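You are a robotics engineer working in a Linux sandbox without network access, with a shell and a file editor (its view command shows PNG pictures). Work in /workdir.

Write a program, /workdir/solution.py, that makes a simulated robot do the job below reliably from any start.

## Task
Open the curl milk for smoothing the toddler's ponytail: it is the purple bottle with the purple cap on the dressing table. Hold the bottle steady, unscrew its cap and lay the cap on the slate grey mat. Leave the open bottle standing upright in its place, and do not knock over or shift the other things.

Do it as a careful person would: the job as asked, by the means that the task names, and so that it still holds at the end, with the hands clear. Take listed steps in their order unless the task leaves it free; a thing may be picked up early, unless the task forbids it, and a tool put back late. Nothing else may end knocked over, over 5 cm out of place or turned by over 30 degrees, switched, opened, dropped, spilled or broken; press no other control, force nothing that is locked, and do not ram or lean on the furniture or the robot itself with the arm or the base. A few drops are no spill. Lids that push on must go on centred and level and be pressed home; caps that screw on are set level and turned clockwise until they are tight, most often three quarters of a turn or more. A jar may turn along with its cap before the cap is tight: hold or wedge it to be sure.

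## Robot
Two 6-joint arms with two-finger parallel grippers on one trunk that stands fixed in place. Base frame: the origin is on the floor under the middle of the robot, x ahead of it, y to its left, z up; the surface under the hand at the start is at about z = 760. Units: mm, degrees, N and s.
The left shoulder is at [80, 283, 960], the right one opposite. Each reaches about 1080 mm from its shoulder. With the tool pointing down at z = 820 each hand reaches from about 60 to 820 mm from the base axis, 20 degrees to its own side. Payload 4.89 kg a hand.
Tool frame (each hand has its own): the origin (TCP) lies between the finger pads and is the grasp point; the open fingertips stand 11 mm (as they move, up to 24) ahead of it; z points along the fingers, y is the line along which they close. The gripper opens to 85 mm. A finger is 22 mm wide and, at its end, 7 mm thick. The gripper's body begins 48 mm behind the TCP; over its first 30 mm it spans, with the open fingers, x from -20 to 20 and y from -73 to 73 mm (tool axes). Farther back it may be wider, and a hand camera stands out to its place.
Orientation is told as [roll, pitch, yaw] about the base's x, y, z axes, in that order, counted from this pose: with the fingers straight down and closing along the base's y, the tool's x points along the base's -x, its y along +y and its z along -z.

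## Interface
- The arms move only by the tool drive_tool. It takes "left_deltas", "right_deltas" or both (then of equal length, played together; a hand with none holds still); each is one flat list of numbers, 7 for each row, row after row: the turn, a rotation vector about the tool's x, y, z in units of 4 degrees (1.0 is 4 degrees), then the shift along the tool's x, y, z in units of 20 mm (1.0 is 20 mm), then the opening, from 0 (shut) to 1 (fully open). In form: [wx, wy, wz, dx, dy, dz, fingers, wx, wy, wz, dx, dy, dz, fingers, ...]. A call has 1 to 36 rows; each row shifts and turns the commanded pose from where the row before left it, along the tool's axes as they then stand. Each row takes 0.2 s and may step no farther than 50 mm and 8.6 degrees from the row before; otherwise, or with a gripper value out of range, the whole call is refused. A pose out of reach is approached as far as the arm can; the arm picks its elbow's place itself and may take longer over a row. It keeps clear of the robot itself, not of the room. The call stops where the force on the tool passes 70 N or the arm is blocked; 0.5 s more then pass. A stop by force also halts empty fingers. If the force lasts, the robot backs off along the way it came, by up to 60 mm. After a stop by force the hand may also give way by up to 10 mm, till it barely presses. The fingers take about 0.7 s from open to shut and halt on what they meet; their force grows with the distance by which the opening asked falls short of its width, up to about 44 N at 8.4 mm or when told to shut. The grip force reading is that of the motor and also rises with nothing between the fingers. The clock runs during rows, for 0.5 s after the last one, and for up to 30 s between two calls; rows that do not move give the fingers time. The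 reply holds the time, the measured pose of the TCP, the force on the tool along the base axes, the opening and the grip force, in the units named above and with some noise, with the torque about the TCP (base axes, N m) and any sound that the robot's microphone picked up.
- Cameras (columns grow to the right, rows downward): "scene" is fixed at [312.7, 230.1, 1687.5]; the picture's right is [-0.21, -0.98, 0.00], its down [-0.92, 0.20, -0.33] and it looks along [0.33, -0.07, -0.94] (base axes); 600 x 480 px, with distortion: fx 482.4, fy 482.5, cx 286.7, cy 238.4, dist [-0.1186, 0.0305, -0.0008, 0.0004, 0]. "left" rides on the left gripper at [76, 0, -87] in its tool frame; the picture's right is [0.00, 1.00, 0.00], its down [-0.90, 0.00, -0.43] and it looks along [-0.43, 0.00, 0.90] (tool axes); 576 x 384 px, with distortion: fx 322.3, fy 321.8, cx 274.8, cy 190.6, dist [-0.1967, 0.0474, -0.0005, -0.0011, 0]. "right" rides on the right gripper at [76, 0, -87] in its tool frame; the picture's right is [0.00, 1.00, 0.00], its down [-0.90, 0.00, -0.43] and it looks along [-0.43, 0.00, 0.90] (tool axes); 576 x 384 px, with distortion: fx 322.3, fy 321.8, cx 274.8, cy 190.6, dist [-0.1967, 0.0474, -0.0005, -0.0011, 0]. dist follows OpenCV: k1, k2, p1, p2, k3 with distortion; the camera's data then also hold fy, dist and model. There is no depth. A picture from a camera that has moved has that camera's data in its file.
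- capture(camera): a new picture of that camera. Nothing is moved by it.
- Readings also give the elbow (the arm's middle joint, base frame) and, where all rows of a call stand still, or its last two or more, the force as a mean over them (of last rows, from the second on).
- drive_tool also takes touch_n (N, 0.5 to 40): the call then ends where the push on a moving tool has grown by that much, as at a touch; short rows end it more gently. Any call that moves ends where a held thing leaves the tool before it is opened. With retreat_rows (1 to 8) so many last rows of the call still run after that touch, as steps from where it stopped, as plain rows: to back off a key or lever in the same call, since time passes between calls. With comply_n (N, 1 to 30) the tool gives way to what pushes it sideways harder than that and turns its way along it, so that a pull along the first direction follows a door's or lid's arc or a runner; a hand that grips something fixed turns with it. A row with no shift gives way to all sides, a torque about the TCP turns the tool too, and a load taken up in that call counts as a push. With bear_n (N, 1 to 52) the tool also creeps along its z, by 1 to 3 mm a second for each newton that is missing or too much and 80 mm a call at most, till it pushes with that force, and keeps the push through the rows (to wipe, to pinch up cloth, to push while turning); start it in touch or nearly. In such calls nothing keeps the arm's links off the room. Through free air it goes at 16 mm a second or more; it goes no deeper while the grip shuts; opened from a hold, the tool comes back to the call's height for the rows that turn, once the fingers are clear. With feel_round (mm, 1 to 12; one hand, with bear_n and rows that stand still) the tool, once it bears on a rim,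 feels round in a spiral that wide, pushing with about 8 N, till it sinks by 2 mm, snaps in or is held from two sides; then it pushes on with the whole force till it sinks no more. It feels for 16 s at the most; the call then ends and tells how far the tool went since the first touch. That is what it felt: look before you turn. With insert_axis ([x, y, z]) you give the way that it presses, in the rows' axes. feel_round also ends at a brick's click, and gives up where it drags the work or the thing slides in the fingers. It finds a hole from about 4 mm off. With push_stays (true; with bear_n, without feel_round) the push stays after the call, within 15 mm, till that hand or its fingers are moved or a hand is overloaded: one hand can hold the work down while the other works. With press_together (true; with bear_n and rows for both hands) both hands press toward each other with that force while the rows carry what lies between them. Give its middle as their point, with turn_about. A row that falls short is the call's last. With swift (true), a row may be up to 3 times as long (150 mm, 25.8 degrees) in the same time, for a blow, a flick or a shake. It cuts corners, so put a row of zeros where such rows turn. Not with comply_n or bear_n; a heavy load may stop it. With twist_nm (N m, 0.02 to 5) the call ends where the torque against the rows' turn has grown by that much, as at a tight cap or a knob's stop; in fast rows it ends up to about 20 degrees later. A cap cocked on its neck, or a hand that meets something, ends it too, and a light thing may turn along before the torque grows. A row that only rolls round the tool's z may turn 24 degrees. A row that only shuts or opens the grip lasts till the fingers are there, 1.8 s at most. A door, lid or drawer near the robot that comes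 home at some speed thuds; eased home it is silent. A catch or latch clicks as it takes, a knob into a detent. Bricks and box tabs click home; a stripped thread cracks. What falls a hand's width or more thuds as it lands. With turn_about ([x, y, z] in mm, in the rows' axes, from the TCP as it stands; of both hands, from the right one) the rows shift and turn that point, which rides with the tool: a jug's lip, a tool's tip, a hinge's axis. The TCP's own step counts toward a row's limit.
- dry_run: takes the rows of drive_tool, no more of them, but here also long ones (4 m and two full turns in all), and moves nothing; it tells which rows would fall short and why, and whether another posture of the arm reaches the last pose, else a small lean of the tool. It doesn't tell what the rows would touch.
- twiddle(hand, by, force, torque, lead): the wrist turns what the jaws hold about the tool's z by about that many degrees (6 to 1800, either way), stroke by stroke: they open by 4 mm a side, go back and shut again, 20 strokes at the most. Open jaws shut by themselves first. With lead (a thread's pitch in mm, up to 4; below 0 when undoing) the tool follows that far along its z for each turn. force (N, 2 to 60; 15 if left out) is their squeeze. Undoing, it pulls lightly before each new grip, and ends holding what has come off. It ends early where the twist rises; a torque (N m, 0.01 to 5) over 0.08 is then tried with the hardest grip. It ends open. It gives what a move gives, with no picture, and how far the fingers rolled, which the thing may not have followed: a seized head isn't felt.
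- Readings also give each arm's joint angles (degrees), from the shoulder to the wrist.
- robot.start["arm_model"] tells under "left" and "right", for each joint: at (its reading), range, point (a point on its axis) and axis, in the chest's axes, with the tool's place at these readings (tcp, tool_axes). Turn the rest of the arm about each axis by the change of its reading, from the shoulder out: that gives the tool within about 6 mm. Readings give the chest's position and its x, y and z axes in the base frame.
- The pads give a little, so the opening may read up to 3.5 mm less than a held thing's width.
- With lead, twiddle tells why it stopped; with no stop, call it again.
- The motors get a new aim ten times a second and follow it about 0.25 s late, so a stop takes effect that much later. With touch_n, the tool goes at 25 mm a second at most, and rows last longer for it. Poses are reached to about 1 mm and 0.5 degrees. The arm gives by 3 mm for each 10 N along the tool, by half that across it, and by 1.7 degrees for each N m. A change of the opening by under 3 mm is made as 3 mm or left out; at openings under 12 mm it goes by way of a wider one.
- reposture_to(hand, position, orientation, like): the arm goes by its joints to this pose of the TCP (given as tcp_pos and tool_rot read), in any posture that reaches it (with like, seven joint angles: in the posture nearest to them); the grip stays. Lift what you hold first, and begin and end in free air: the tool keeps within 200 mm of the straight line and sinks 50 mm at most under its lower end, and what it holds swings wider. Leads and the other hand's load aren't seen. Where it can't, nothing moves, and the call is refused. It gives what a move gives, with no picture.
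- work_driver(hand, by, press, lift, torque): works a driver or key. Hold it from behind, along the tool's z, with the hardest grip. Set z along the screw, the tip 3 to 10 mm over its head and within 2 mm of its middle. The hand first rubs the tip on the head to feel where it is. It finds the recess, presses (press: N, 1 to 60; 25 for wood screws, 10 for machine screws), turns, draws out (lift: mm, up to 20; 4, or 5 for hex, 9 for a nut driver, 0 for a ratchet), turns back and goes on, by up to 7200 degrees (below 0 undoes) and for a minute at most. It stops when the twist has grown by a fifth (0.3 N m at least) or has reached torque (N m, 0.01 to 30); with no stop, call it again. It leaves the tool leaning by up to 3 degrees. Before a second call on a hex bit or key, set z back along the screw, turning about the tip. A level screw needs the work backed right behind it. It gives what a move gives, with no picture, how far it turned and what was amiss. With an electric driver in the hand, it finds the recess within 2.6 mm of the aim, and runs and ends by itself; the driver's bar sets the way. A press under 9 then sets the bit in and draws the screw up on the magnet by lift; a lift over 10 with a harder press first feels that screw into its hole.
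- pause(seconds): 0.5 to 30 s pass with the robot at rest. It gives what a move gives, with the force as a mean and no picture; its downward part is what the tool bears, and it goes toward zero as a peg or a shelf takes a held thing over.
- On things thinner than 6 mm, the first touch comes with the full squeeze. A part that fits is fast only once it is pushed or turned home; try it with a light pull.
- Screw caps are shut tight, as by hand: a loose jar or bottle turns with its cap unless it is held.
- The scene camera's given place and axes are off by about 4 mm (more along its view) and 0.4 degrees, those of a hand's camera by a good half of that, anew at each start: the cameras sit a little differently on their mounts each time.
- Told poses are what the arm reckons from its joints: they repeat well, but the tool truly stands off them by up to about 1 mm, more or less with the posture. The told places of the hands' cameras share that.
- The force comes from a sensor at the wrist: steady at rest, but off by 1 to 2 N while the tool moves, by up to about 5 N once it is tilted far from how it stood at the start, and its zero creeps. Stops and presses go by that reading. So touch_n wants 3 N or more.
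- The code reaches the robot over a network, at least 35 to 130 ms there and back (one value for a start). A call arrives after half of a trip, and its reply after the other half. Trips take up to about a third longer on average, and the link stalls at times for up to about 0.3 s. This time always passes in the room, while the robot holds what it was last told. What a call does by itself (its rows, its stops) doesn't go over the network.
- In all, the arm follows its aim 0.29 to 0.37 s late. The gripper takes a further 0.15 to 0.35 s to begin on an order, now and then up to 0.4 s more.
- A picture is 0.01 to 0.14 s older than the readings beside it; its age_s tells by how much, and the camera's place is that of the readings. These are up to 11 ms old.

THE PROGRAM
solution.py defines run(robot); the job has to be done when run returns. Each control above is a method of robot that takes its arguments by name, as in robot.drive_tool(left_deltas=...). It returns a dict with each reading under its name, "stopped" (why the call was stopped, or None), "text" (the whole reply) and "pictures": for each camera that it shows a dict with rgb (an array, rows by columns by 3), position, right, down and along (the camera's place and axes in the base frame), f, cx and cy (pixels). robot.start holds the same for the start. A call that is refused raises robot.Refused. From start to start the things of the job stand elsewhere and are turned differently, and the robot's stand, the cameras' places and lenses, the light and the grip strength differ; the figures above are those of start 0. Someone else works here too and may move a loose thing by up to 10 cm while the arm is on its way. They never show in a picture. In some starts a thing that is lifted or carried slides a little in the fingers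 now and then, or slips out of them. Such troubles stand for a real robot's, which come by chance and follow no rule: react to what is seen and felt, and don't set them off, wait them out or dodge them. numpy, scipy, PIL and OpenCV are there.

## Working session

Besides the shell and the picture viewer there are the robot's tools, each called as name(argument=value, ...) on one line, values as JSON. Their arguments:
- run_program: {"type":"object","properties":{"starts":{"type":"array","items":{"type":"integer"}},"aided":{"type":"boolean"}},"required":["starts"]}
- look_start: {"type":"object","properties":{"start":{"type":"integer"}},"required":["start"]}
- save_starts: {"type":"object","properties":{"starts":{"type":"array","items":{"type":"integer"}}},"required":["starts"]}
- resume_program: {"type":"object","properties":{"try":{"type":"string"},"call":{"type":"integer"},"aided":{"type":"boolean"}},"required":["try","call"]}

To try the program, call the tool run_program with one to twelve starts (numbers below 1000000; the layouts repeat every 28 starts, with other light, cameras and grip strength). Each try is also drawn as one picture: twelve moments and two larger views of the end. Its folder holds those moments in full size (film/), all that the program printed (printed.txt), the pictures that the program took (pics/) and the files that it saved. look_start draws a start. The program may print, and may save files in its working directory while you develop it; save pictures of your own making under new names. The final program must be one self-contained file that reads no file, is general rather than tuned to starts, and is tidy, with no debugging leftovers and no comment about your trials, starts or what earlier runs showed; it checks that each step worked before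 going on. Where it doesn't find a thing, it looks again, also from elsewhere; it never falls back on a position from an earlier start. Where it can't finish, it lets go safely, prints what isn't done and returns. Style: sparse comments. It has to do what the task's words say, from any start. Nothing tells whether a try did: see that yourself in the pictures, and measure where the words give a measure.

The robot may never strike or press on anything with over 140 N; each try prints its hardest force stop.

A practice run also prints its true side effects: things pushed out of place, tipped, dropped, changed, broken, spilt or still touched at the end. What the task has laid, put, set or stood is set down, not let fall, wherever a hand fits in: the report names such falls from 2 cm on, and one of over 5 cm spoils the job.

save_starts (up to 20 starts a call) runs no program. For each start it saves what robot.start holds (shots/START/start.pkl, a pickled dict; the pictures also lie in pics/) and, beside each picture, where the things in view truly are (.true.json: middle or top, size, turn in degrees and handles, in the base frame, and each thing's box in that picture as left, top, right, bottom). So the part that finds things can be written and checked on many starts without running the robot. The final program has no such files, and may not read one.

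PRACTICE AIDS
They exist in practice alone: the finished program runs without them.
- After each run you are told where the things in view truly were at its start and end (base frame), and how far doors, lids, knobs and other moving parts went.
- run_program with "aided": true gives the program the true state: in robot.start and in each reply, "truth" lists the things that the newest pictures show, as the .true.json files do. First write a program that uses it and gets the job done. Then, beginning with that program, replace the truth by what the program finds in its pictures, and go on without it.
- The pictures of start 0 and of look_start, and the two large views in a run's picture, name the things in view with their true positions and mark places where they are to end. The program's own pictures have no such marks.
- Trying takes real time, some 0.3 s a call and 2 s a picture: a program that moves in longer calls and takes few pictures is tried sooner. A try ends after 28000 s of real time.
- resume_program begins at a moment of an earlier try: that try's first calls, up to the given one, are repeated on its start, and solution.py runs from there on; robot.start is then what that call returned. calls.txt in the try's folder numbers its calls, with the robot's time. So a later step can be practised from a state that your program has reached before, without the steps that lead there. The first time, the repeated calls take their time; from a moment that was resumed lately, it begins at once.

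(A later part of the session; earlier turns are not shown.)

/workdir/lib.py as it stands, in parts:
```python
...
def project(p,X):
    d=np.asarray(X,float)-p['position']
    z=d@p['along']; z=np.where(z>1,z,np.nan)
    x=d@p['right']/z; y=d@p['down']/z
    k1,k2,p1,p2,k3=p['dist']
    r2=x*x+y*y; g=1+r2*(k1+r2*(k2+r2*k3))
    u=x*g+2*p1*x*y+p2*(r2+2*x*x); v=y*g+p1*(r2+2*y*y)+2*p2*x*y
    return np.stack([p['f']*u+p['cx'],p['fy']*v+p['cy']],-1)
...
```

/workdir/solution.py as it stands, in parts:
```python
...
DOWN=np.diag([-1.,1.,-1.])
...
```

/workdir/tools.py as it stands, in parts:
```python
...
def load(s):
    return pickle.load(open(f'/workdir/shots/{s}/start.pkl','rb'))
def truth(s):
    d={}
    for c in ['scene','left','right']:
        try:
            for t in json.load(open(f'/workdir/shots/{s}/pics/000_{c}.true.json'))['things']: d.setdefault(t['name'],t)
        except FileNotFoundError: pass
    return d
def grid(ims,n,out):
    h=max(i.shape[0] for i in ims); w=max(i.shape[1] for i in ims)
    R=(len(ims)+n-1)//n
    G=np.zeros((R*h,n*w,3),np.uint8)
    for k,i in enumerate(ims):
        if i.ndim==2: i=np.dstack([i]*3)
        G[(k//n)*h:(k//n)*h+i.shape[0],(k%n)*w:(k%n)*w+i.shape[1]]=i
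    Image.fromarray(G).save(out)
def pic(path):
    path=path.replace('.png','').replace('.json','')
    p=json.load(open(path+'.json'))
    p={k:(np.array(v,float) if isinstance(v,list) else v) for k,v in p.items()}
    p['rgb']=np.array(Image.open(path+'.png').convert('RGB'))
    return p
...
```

View /workdir/pics/v.png

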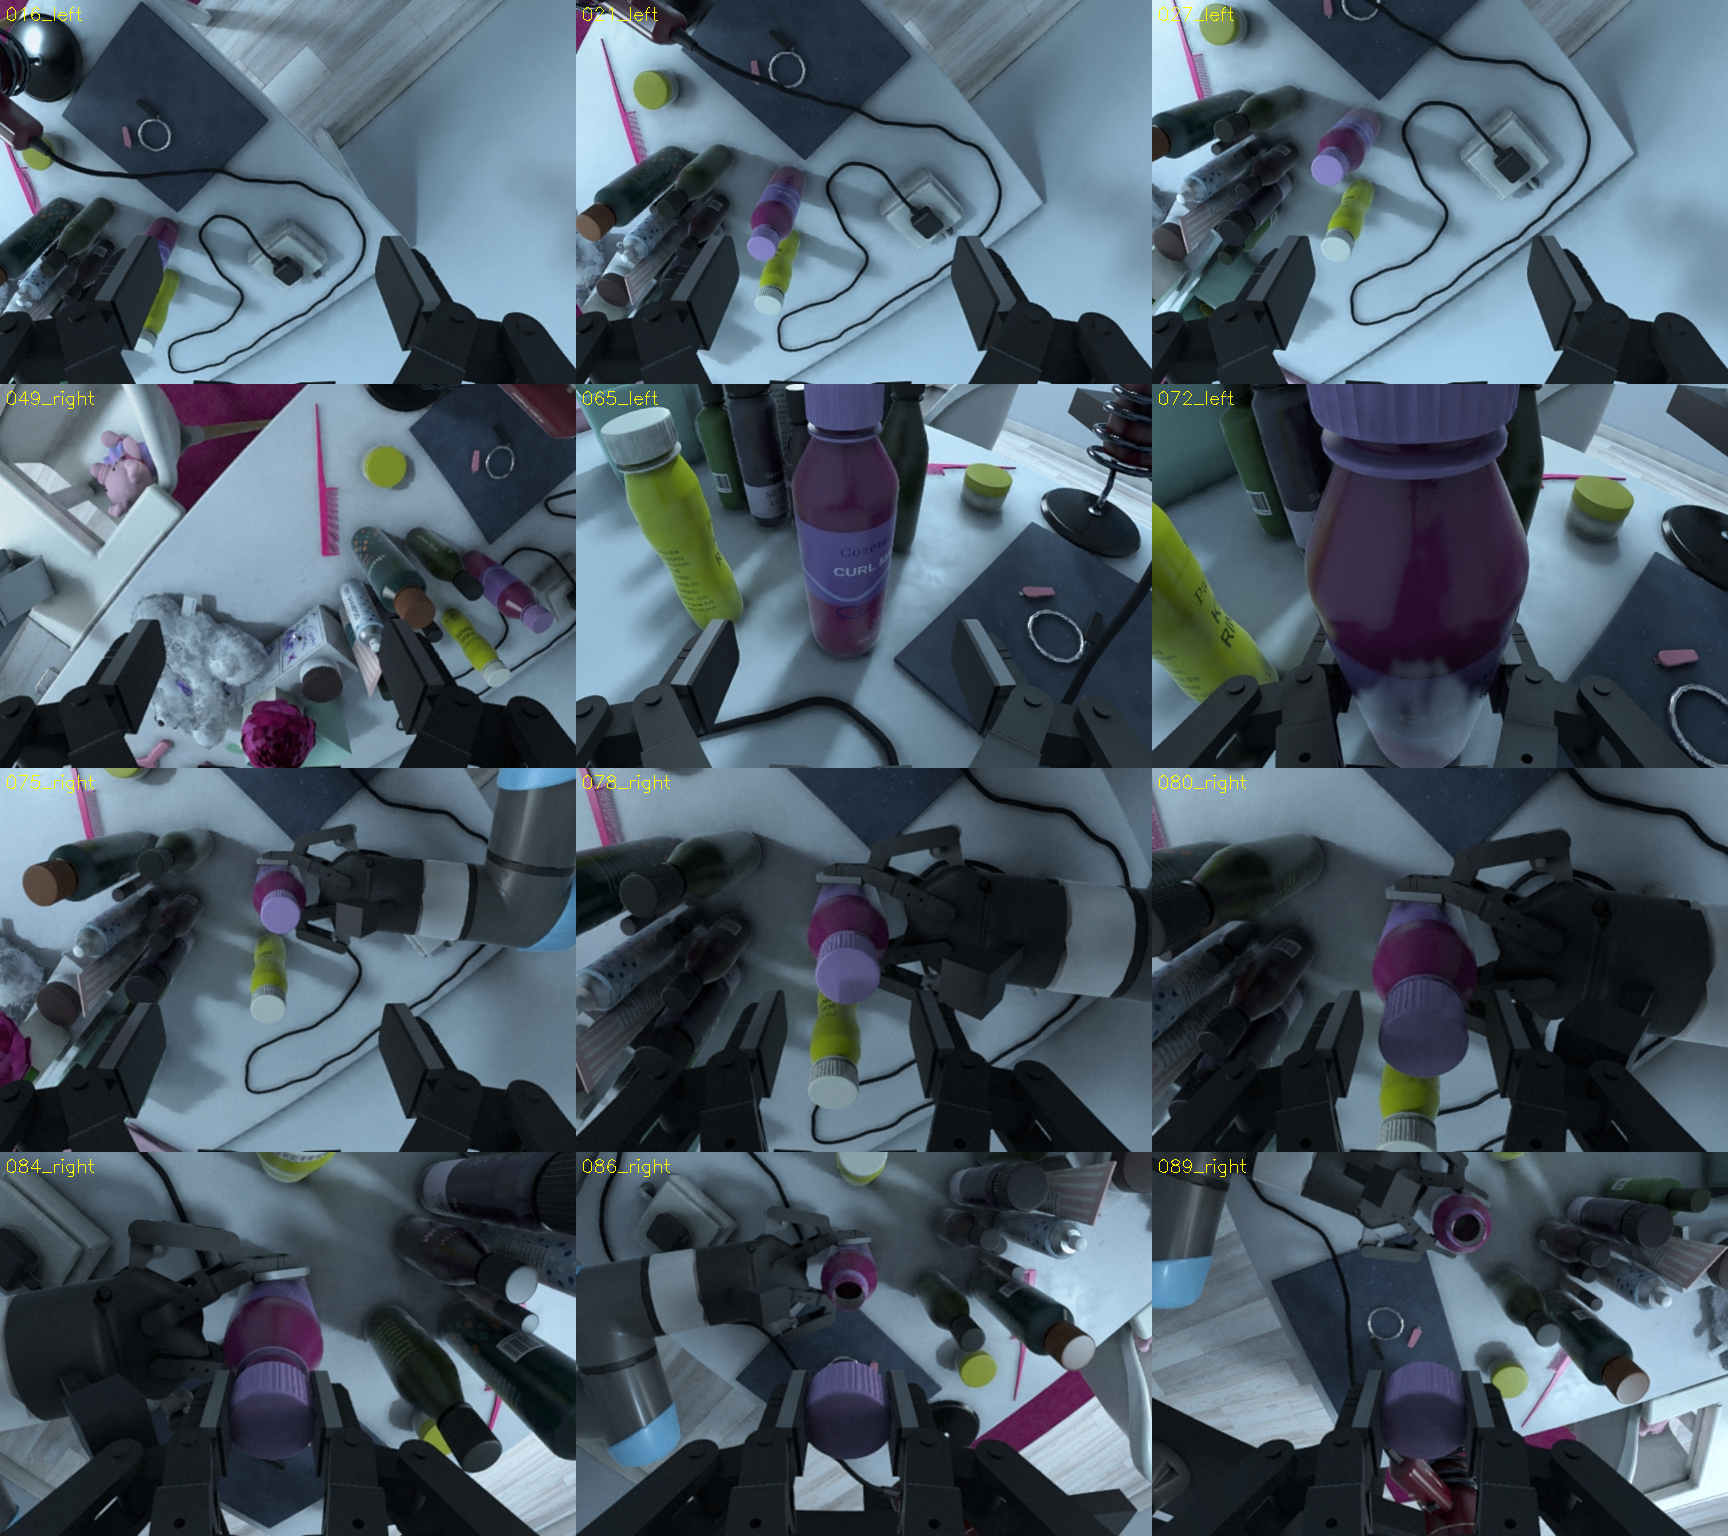

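```bash
cd /workdir; cat > st.py <<'E'
import numpy as np, cv2, time, glob, sys
from tools import *
from scipy.spatial import cKDTree
SIZE=(520,340); K=np.array([[230.,0,250],[0,230.,170],[0,0,1]])
def finger_mask(p):
    h,w=p['rgb'].shape[:2]
    m=np.ones((h,w),np.float32)
    m[228:,:172]=0; m[228:,368:]=0; m[372:]=0
    return m
class V:
    def __init__(s,p):
        s.c=p['position']; s.R=np.c_[p['right'],p['down'],p['along']]
        K0=np.array([[p['f'],0,p['cx']],[0,p['fy'],p['cy']],[0,0,1]])
        mx,my=cv2.initUndistortRectifyMap(K0,p['dist'],None,K,SIZE,cv2.CV_32FC1)
        im=np.sqrt(cv2.GaussianBlur(p['rgb'].astype(np.float32),(0,0),0.8)+4)
        im=cv2.remap(im,mx,my,cv2.INTER_LINEAR,borderMode=cv2.BORDER_REPLICATE)
        s.ok=cv2.erode(cv2.remap(finger_mask(p),mx,my,cv2.INTER_NEAREST),np.ones((7,7)))
        hp=im-cv2.GaussianBlur(im,(0,0),2.0)
        s.e=np.sqrt(cv2.blur((hp*hp).sum(2),(5,5)))
        s.floor=np.percentile(s.e[s.ok>0],25)
        n=hp/np.sqrt(s.e**2+(2*s.floor)**2)[...,None]
        s.im=n*s.ok[...,None]
    def H(s,z):
        return K@s.R.T@np.c_[[1,0,0],[0,1,0],np.array([0,0,z])-s.c]
def heights(v,others,zs):
    best=np.full(SIZE[::-1],-1,np.float32); bz=np.zeros_like(best)
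    one=np.ones((1,3),np.float32)
    ea=cv2.blur(cv2.transform(v.im*v.im,one),(7,7))
    for z in zs:
        Hi=np.linalg.inv(v.H(z)); sc=np.zeros_like(best)
        for o in others:
            w=cv2.warpPerspective(o.im,o.H(z)@Hi,SIZE,flags=cv2.INTER_LINEAR|cv2.WARP_INVERSE_MAP)
            c=cv2.blur(cv2.transform(w*v.im,one),(7,7))
            eb=cv2.blur(cv2.transform(w*w,one),(7,7))
            c=c/np.sqrt((ea+.05)*(eb+.05))
            sc+=np.maximum(c-0.5,0)*2
        m=sc>best; best[m]=sc[m]; bz[m]=z
    return bz,best
def cloud(ps):
    vs=[V(p) for p in ps]
    u,w=np.meshgrid(np.arange(SIZE[0]),np.arange(SIZE[1]))
    rays=np.dstack([u,w,np.ones_like(u)])@np.linalg.inv(K).T
    for v in vs:
        o=sorted(vs,key=lambda a:np.linalg.norm(a.c-v.c))[1:6]
        zs=v.c[2]-1/np.linspace(1/(v.c[2]+20),1/(v.c[2]-1070),130)
        v.z,v.s=heights(v,o,zs)
        v.good=(v.s>1.0)&(v.e>2.5*v.floor)&(v.ok>0)
        d=rays[v.good]@v.R.T
        v.P=v.c+d*((v.z[v.good]-v.c[2])/d[:,2])[:,None]
    out=[]
    for v in vs:
        P=v.P[v.P[:,2]>700]; n=np.zeros(len(P))
        for o in vs:
            if o is v: continue
            q=(P-o.c)@o.R@K.T; q=np.round(q[:,:2]/np.maximum(q[:,2:],1)).astype(int)
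            x=q[:,0].clip(0,SIZE[0]-1); y=q[:,1].clip(0,SIZE[1]-1)
            n+=(x==q[:,0])&(y==q[:,1])&o.good[y,x]&(np.abs(o.z[y,x]-P[:,2])<6)
        out.append(np.c_[P,n])
    return np.concatenate(out),vs
def draw(P,out=None):
    M=np.zeros((850,1400),np.float32)
    P=P[np.argsort(P[:,2])]
    r=(1100-P[:,0]).astype(int); c=(700-P[:,1]).astype(int); k=(r>=0)&(r<850)&(c>=0)&(c<1400)
    M[r[k],c[k]]=P[k,2]; M=cv2.dilate(M,np.ones((2,2)))
    im=cv2.applyColorMap(np.clip((M-740)/310*255,0,255).astype(np.uint8),cv2.COLORMAP_TURBO)[...,::-1].copy(); im[M==0]=0
    for x in range(300,1100,100): cv2.line(im,(0,1100-x),(1500,1100-x),(70,70,70),1); cv2.putText(im,str(x),(0,1100-x),0,.5,(255,255,0))
    for y in range(-700,700,100): cv2.line(im,(700-y,0),(700-y,1100),(70,70,70),1); cv2.putText(im,str(y),(700-y,15),0,.5,(255,255,0))
    for i,z in enumerate(range(760,1060,40)):
        col=cv2.applyColorMap(np.uint8([[(z-740)/310*255]]),cv2.COLORMAP_TURBO)[0,0,::-1]
        cv2.putText(im,str(z),(60+i*50,840),0,.6,[int(a) for a in col],2)
    if out: Image.fromarray(im).save(out)
    return im
if __name__=='__main__':
    t=time.time(); A=[]
    for h in ('left','right'):
        fs=[f for f in sorted(glob.glob(f'runs/004_start0/pics/*{h}.png')) if 3<int(f.split('/')[-1][:3])<60]
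        P,vs=cloud([pic(f) for f in fs]); A.append(P); print([round(v.floor,3) for v in vs])
    P=np.concatenate(A); print(time.time()-t,len(P))
    np.save('cl.npy',P)
    draw(P[P[:,3]>=2],'pics/v.png')
E
python3 st.py
```

```text
[np.float32(0.037), np.float32(0.045), np.float32(0.064), np.float32(0.046), np.float32(0.038), np.float32(0.034), np.float32(0.032), np.float32(0.034), np.float32(0.037), np.float32(0.034), np.float32(0.032), np.float32(0.029)]
[np.float32(0.113), np.float32(0.116), np.float32(0.102), np.float32(0.095), np.float32(0.111), np.float32(0.083), np.float32(0.063), np.float32(0.076), np.float32(0.075), np.float32(0.069), np.float32(0.07), np.float32(0.062)]
36.10544443130493 745733
```

View /workdir/pics/v.png

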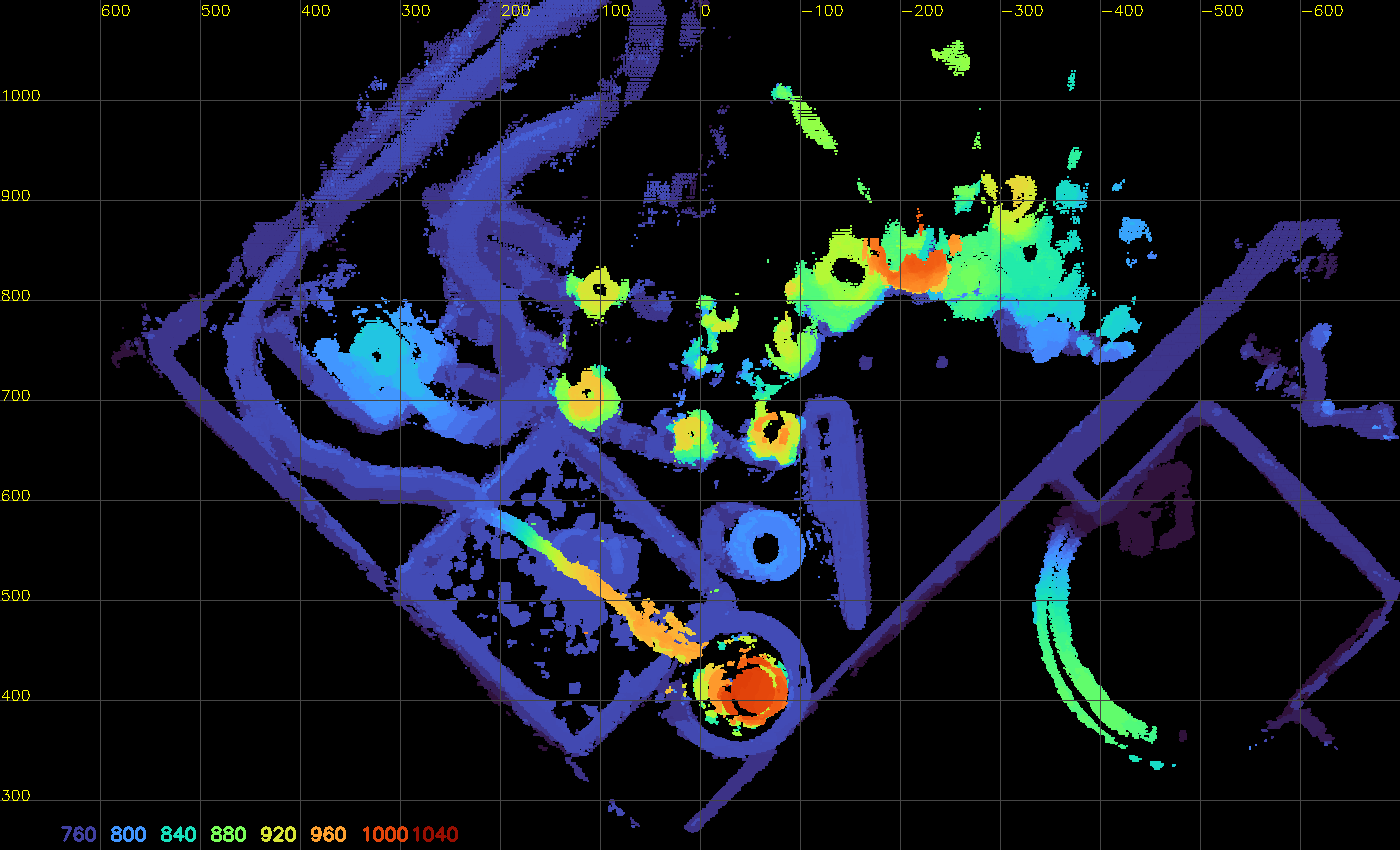

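```bash
cd /workdir; cat > c1.py <<'E'
from tools import *; from lib import *
from scipy.spatial.transform import Rotation as Rot
np.set_printoptions(suppress=True,precision=2,linewidth=200)
def chroma(rgb):
    L=np.log(cv2.GaussianBlur(rgb.astype(np.float32),(0,0),.8)+6)
    c=L[...,[0,2]]-L[...,1:2]
    g=rgb[...,1]; k=(g>=np.median(g))&(rgb.max(2)<250)
    w=np.median(c[k],0)
    return c-w,w
for s in range(0,40,2):
    d=load(s); t=truth(s); b=np.array(t['purple curl milk bottle']['centre']); off=np.array(t['slate grey heat mat']['top'])-[474,106,765]
    p=d['pictures']['scene']; c,w=chroma(p['rgb'])
    def at(X):
        u,v=np.round(project(p,X)).astype(int)
        return c[v-1:v+2,u-1:u+2].mean((0,1)) if 1<u<598 and 1<v<478 else np.zeros(2)*np.nan
    print(s,'wb',w,'cap',at([*b[:2],941]),'880',at([*b[:2],840]),'800',at([*b[:2],770]),'carpet',at(np.array([350,-250,760])+off),'peony',at(np.array([870,-219,1010])+off),'mat',at(np.array([440,150,765])+off))
ims=[]
for k in '021_left 049_right 065_left 075_right 080_right 086_right'.split():
    p=pic('runs/004_start0/pics/'+k); c,w=chroma(p['rgb'])
    ims.append(np.dstack([np.clip(c[...,0]*200,0,255),np.clip((np.minimum(c[...,0]*1.5,2*c[...,1]-c[...,0]*1.5))*500,0,255),np.clip(c[...,1]*200,0,255)]).astype(np.uint8))
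grid(ims,3,'pics/v.png')
# hold hand overlay
P=np.array([707.4,116.5,835.2]); R=Rot.from_euler('xyz',[0.5,68,92.1],degrees=True).as_matrix()@DOWN
ims=[]
for k in '075_right 078_right 084_right 089_right'.split():
    p=pic('runs/004_start0/pics/'+k); im=cv2.resize((255*(p['rgb']/255.)**.6).astype(np.uint8),None,fx=1.6,fy=1.6)
    for x,y,z,r in [(76,0,-87,3),(81,0,-98,21),(0,0,-95,40),(0,0,-142,40),(0,0,-242,40),(0,28,20,2),(0,-28,20,2),(0,50,-50,18),(0,-50,-50,18)]:
        X=P+R@[x,y,z]; uv=(project(p,X)+.5)*1.6-.5; rr=r*p['f']/((X-p['position'])@p['along'])*1.6
        if np.isfinite(uv).all(): cv2.circle(im,tuple(uv.astype(int)),int(rr),(255,255,0),1)
    a=np.linspace(0,6.28,40)
    for r,z in [(16,941),(16,921),(26,885),(26,760)]:
        for uv in (project(p,np.c_[707.5+r*np.cos(a),117+r*np.sin(a),a*0+z])+.5)*1.6-.5: cv2.circle(im,tuple(uv.astype(int)),1,(0,255,0),-1)
    ims.append(im)
grid(ims,2,'pics/v2.png')
E
python3 c1.py
```

```text
0 wb [-0.16  0.09] cap [0.19 0.27] 880 [0.84 0.6 ] 800 [0.16 0.34] carpet [1.06 0.62] peony [ 0. -0.] mat [-0.1   0.13]
2 wb [-0.17  0.08] cap [0.18 0.29] 880 [0.39 0.33] 800 [0.51 0.34] carpet [1.17 0.77] peony [0.87 0.59] mat [-0.13  0.18]
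4 wb [-0.19  0.09] cap [0.2  0.25] 880 [0.43 0.35] 800 [0.22 0.19] carpet [1.25 0.79] peony [nan nan] mat [ 0.01 -0.01]
6 wb [-0.13  0.07] cap [0.2  0.27] 880 [0.32 0.3 ] 800 [0.4  0.22] carpet [1.3  0.84] peony [0.81 0.51] mat [-0.11  0.14]
8 wb [-0.15  0.08] cap [0.2  0.27] 880 [0.21 0.27] 800 [0.21 0.27] carpet [1.15 0.68] peony [nan nan] mat [-0.1   0.13]
10 wb [-0.15  0.08] cap [0.17 0.26] 880 [0.3  0.18] 800 [0.97 0.72] carpet [-0.03  0.03] peony [nan nan] mat [-0.12  0.18]
12 wb [-0.17  0.13] cap [0.19 0.25] 880 [0.64 0.45] 800 [0.23 0.34] carpet [1.21 0.77] peony [-0.32  0.13] mat [-0.09  0.14]
14 wb [-0.12  0.03] cap [0.18 0.27] 880 [0.18 0.25] 800 [0.56 0.38] carpet [1.13 0.65] peony [nan nan] mat [-0.15  0.16]
16 wb [-0.2   0.16] cap [0.19 0.24] 880 [0.59 0.42] 800 [0.42 0.35] carpet [1.13 0.74] peony [nan nan] mat [ 0.05 -0.08]
18 wb [-0.15  0.1 ] cap [0.21 0.26] 880 [0.19 0.24] 800 [0.2  0.25] carpet [-0.03  0.03] peony [nan nan] mat [-0.1   0.15]
20 wb [-0.11  0.07] cap [0.19 0.26] 880 [0.21 0.26] 800 [0.83 0.58] carpet [-0.02  0.03] peony [nan nan] mat [-0.11  0.16]
22 wb [-0.13  0.08] cap [0.21 0.26] 880 [0.72 0.52] 800 [0.37 0.33] carpet [1.23 0.69] peony [nan nan] mat [-0.12  0.15]
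24 wb [-0.17  0.1 ] cap [0.2  0.25] 880 [0.77 0.54] 800 [0.15 0.2 ] carpet [0.98 0.59] peony [1.29 0.91] mat [-0.12  0.15]
26 wb [-0.17  0.15] cap [0.18 0.27] 880 [0.18 0.27] 800 [0.3  0.17] carpet [1.2  0.77] peony [1.19 0.73] mat [-0.11  0.16]
28 wb [-0.17  0.11] cap [0.2  0.27] 880 [0.2  0.28] 800 [0.19 0.26] carpet [1.1  0.66] peony [nan nan] mat [-0.12  0.16]
30 wb [-0.12  0.06] cap [0.18 0.24] 880 [0.83 0.57] 800 [0.19 0.31] carpet [1.21 0.77] peony [0.25 0.06] mat [-0.1   0.17]
32 wb [-0.13  0.06] cap [0.19 0.26] 880 [0.75 0.53] 800 [0.18 0.3 ] carpet [1.18 0.74] peony [ 0.05 -0.02] mat [-0.1   0.15]
34 wb [-0.18  0.11] cap [0.19 0.24] 880 [0.37 0.3 ] 800 [0.35 0.24] carpet [1.16 0.73] peony [0.32 0.16] mat [-0.13  0.15]
36 wb [-0.17  0.11] cap [0.2  0.27] 880 [0.36 0.4 ] 800 [0.47 0.29] carpet [1.34 0.84] peony [0.37 0.18] mat [-0.12  0.15]
38 wb [-0.14  0.08] cap [0.2  0.27] 880 [0.46 0.39] 800 [0.36 0.25] carpet [1.24 0.79] peony [1.01 0.66] mat [-0.1   0.15]
```

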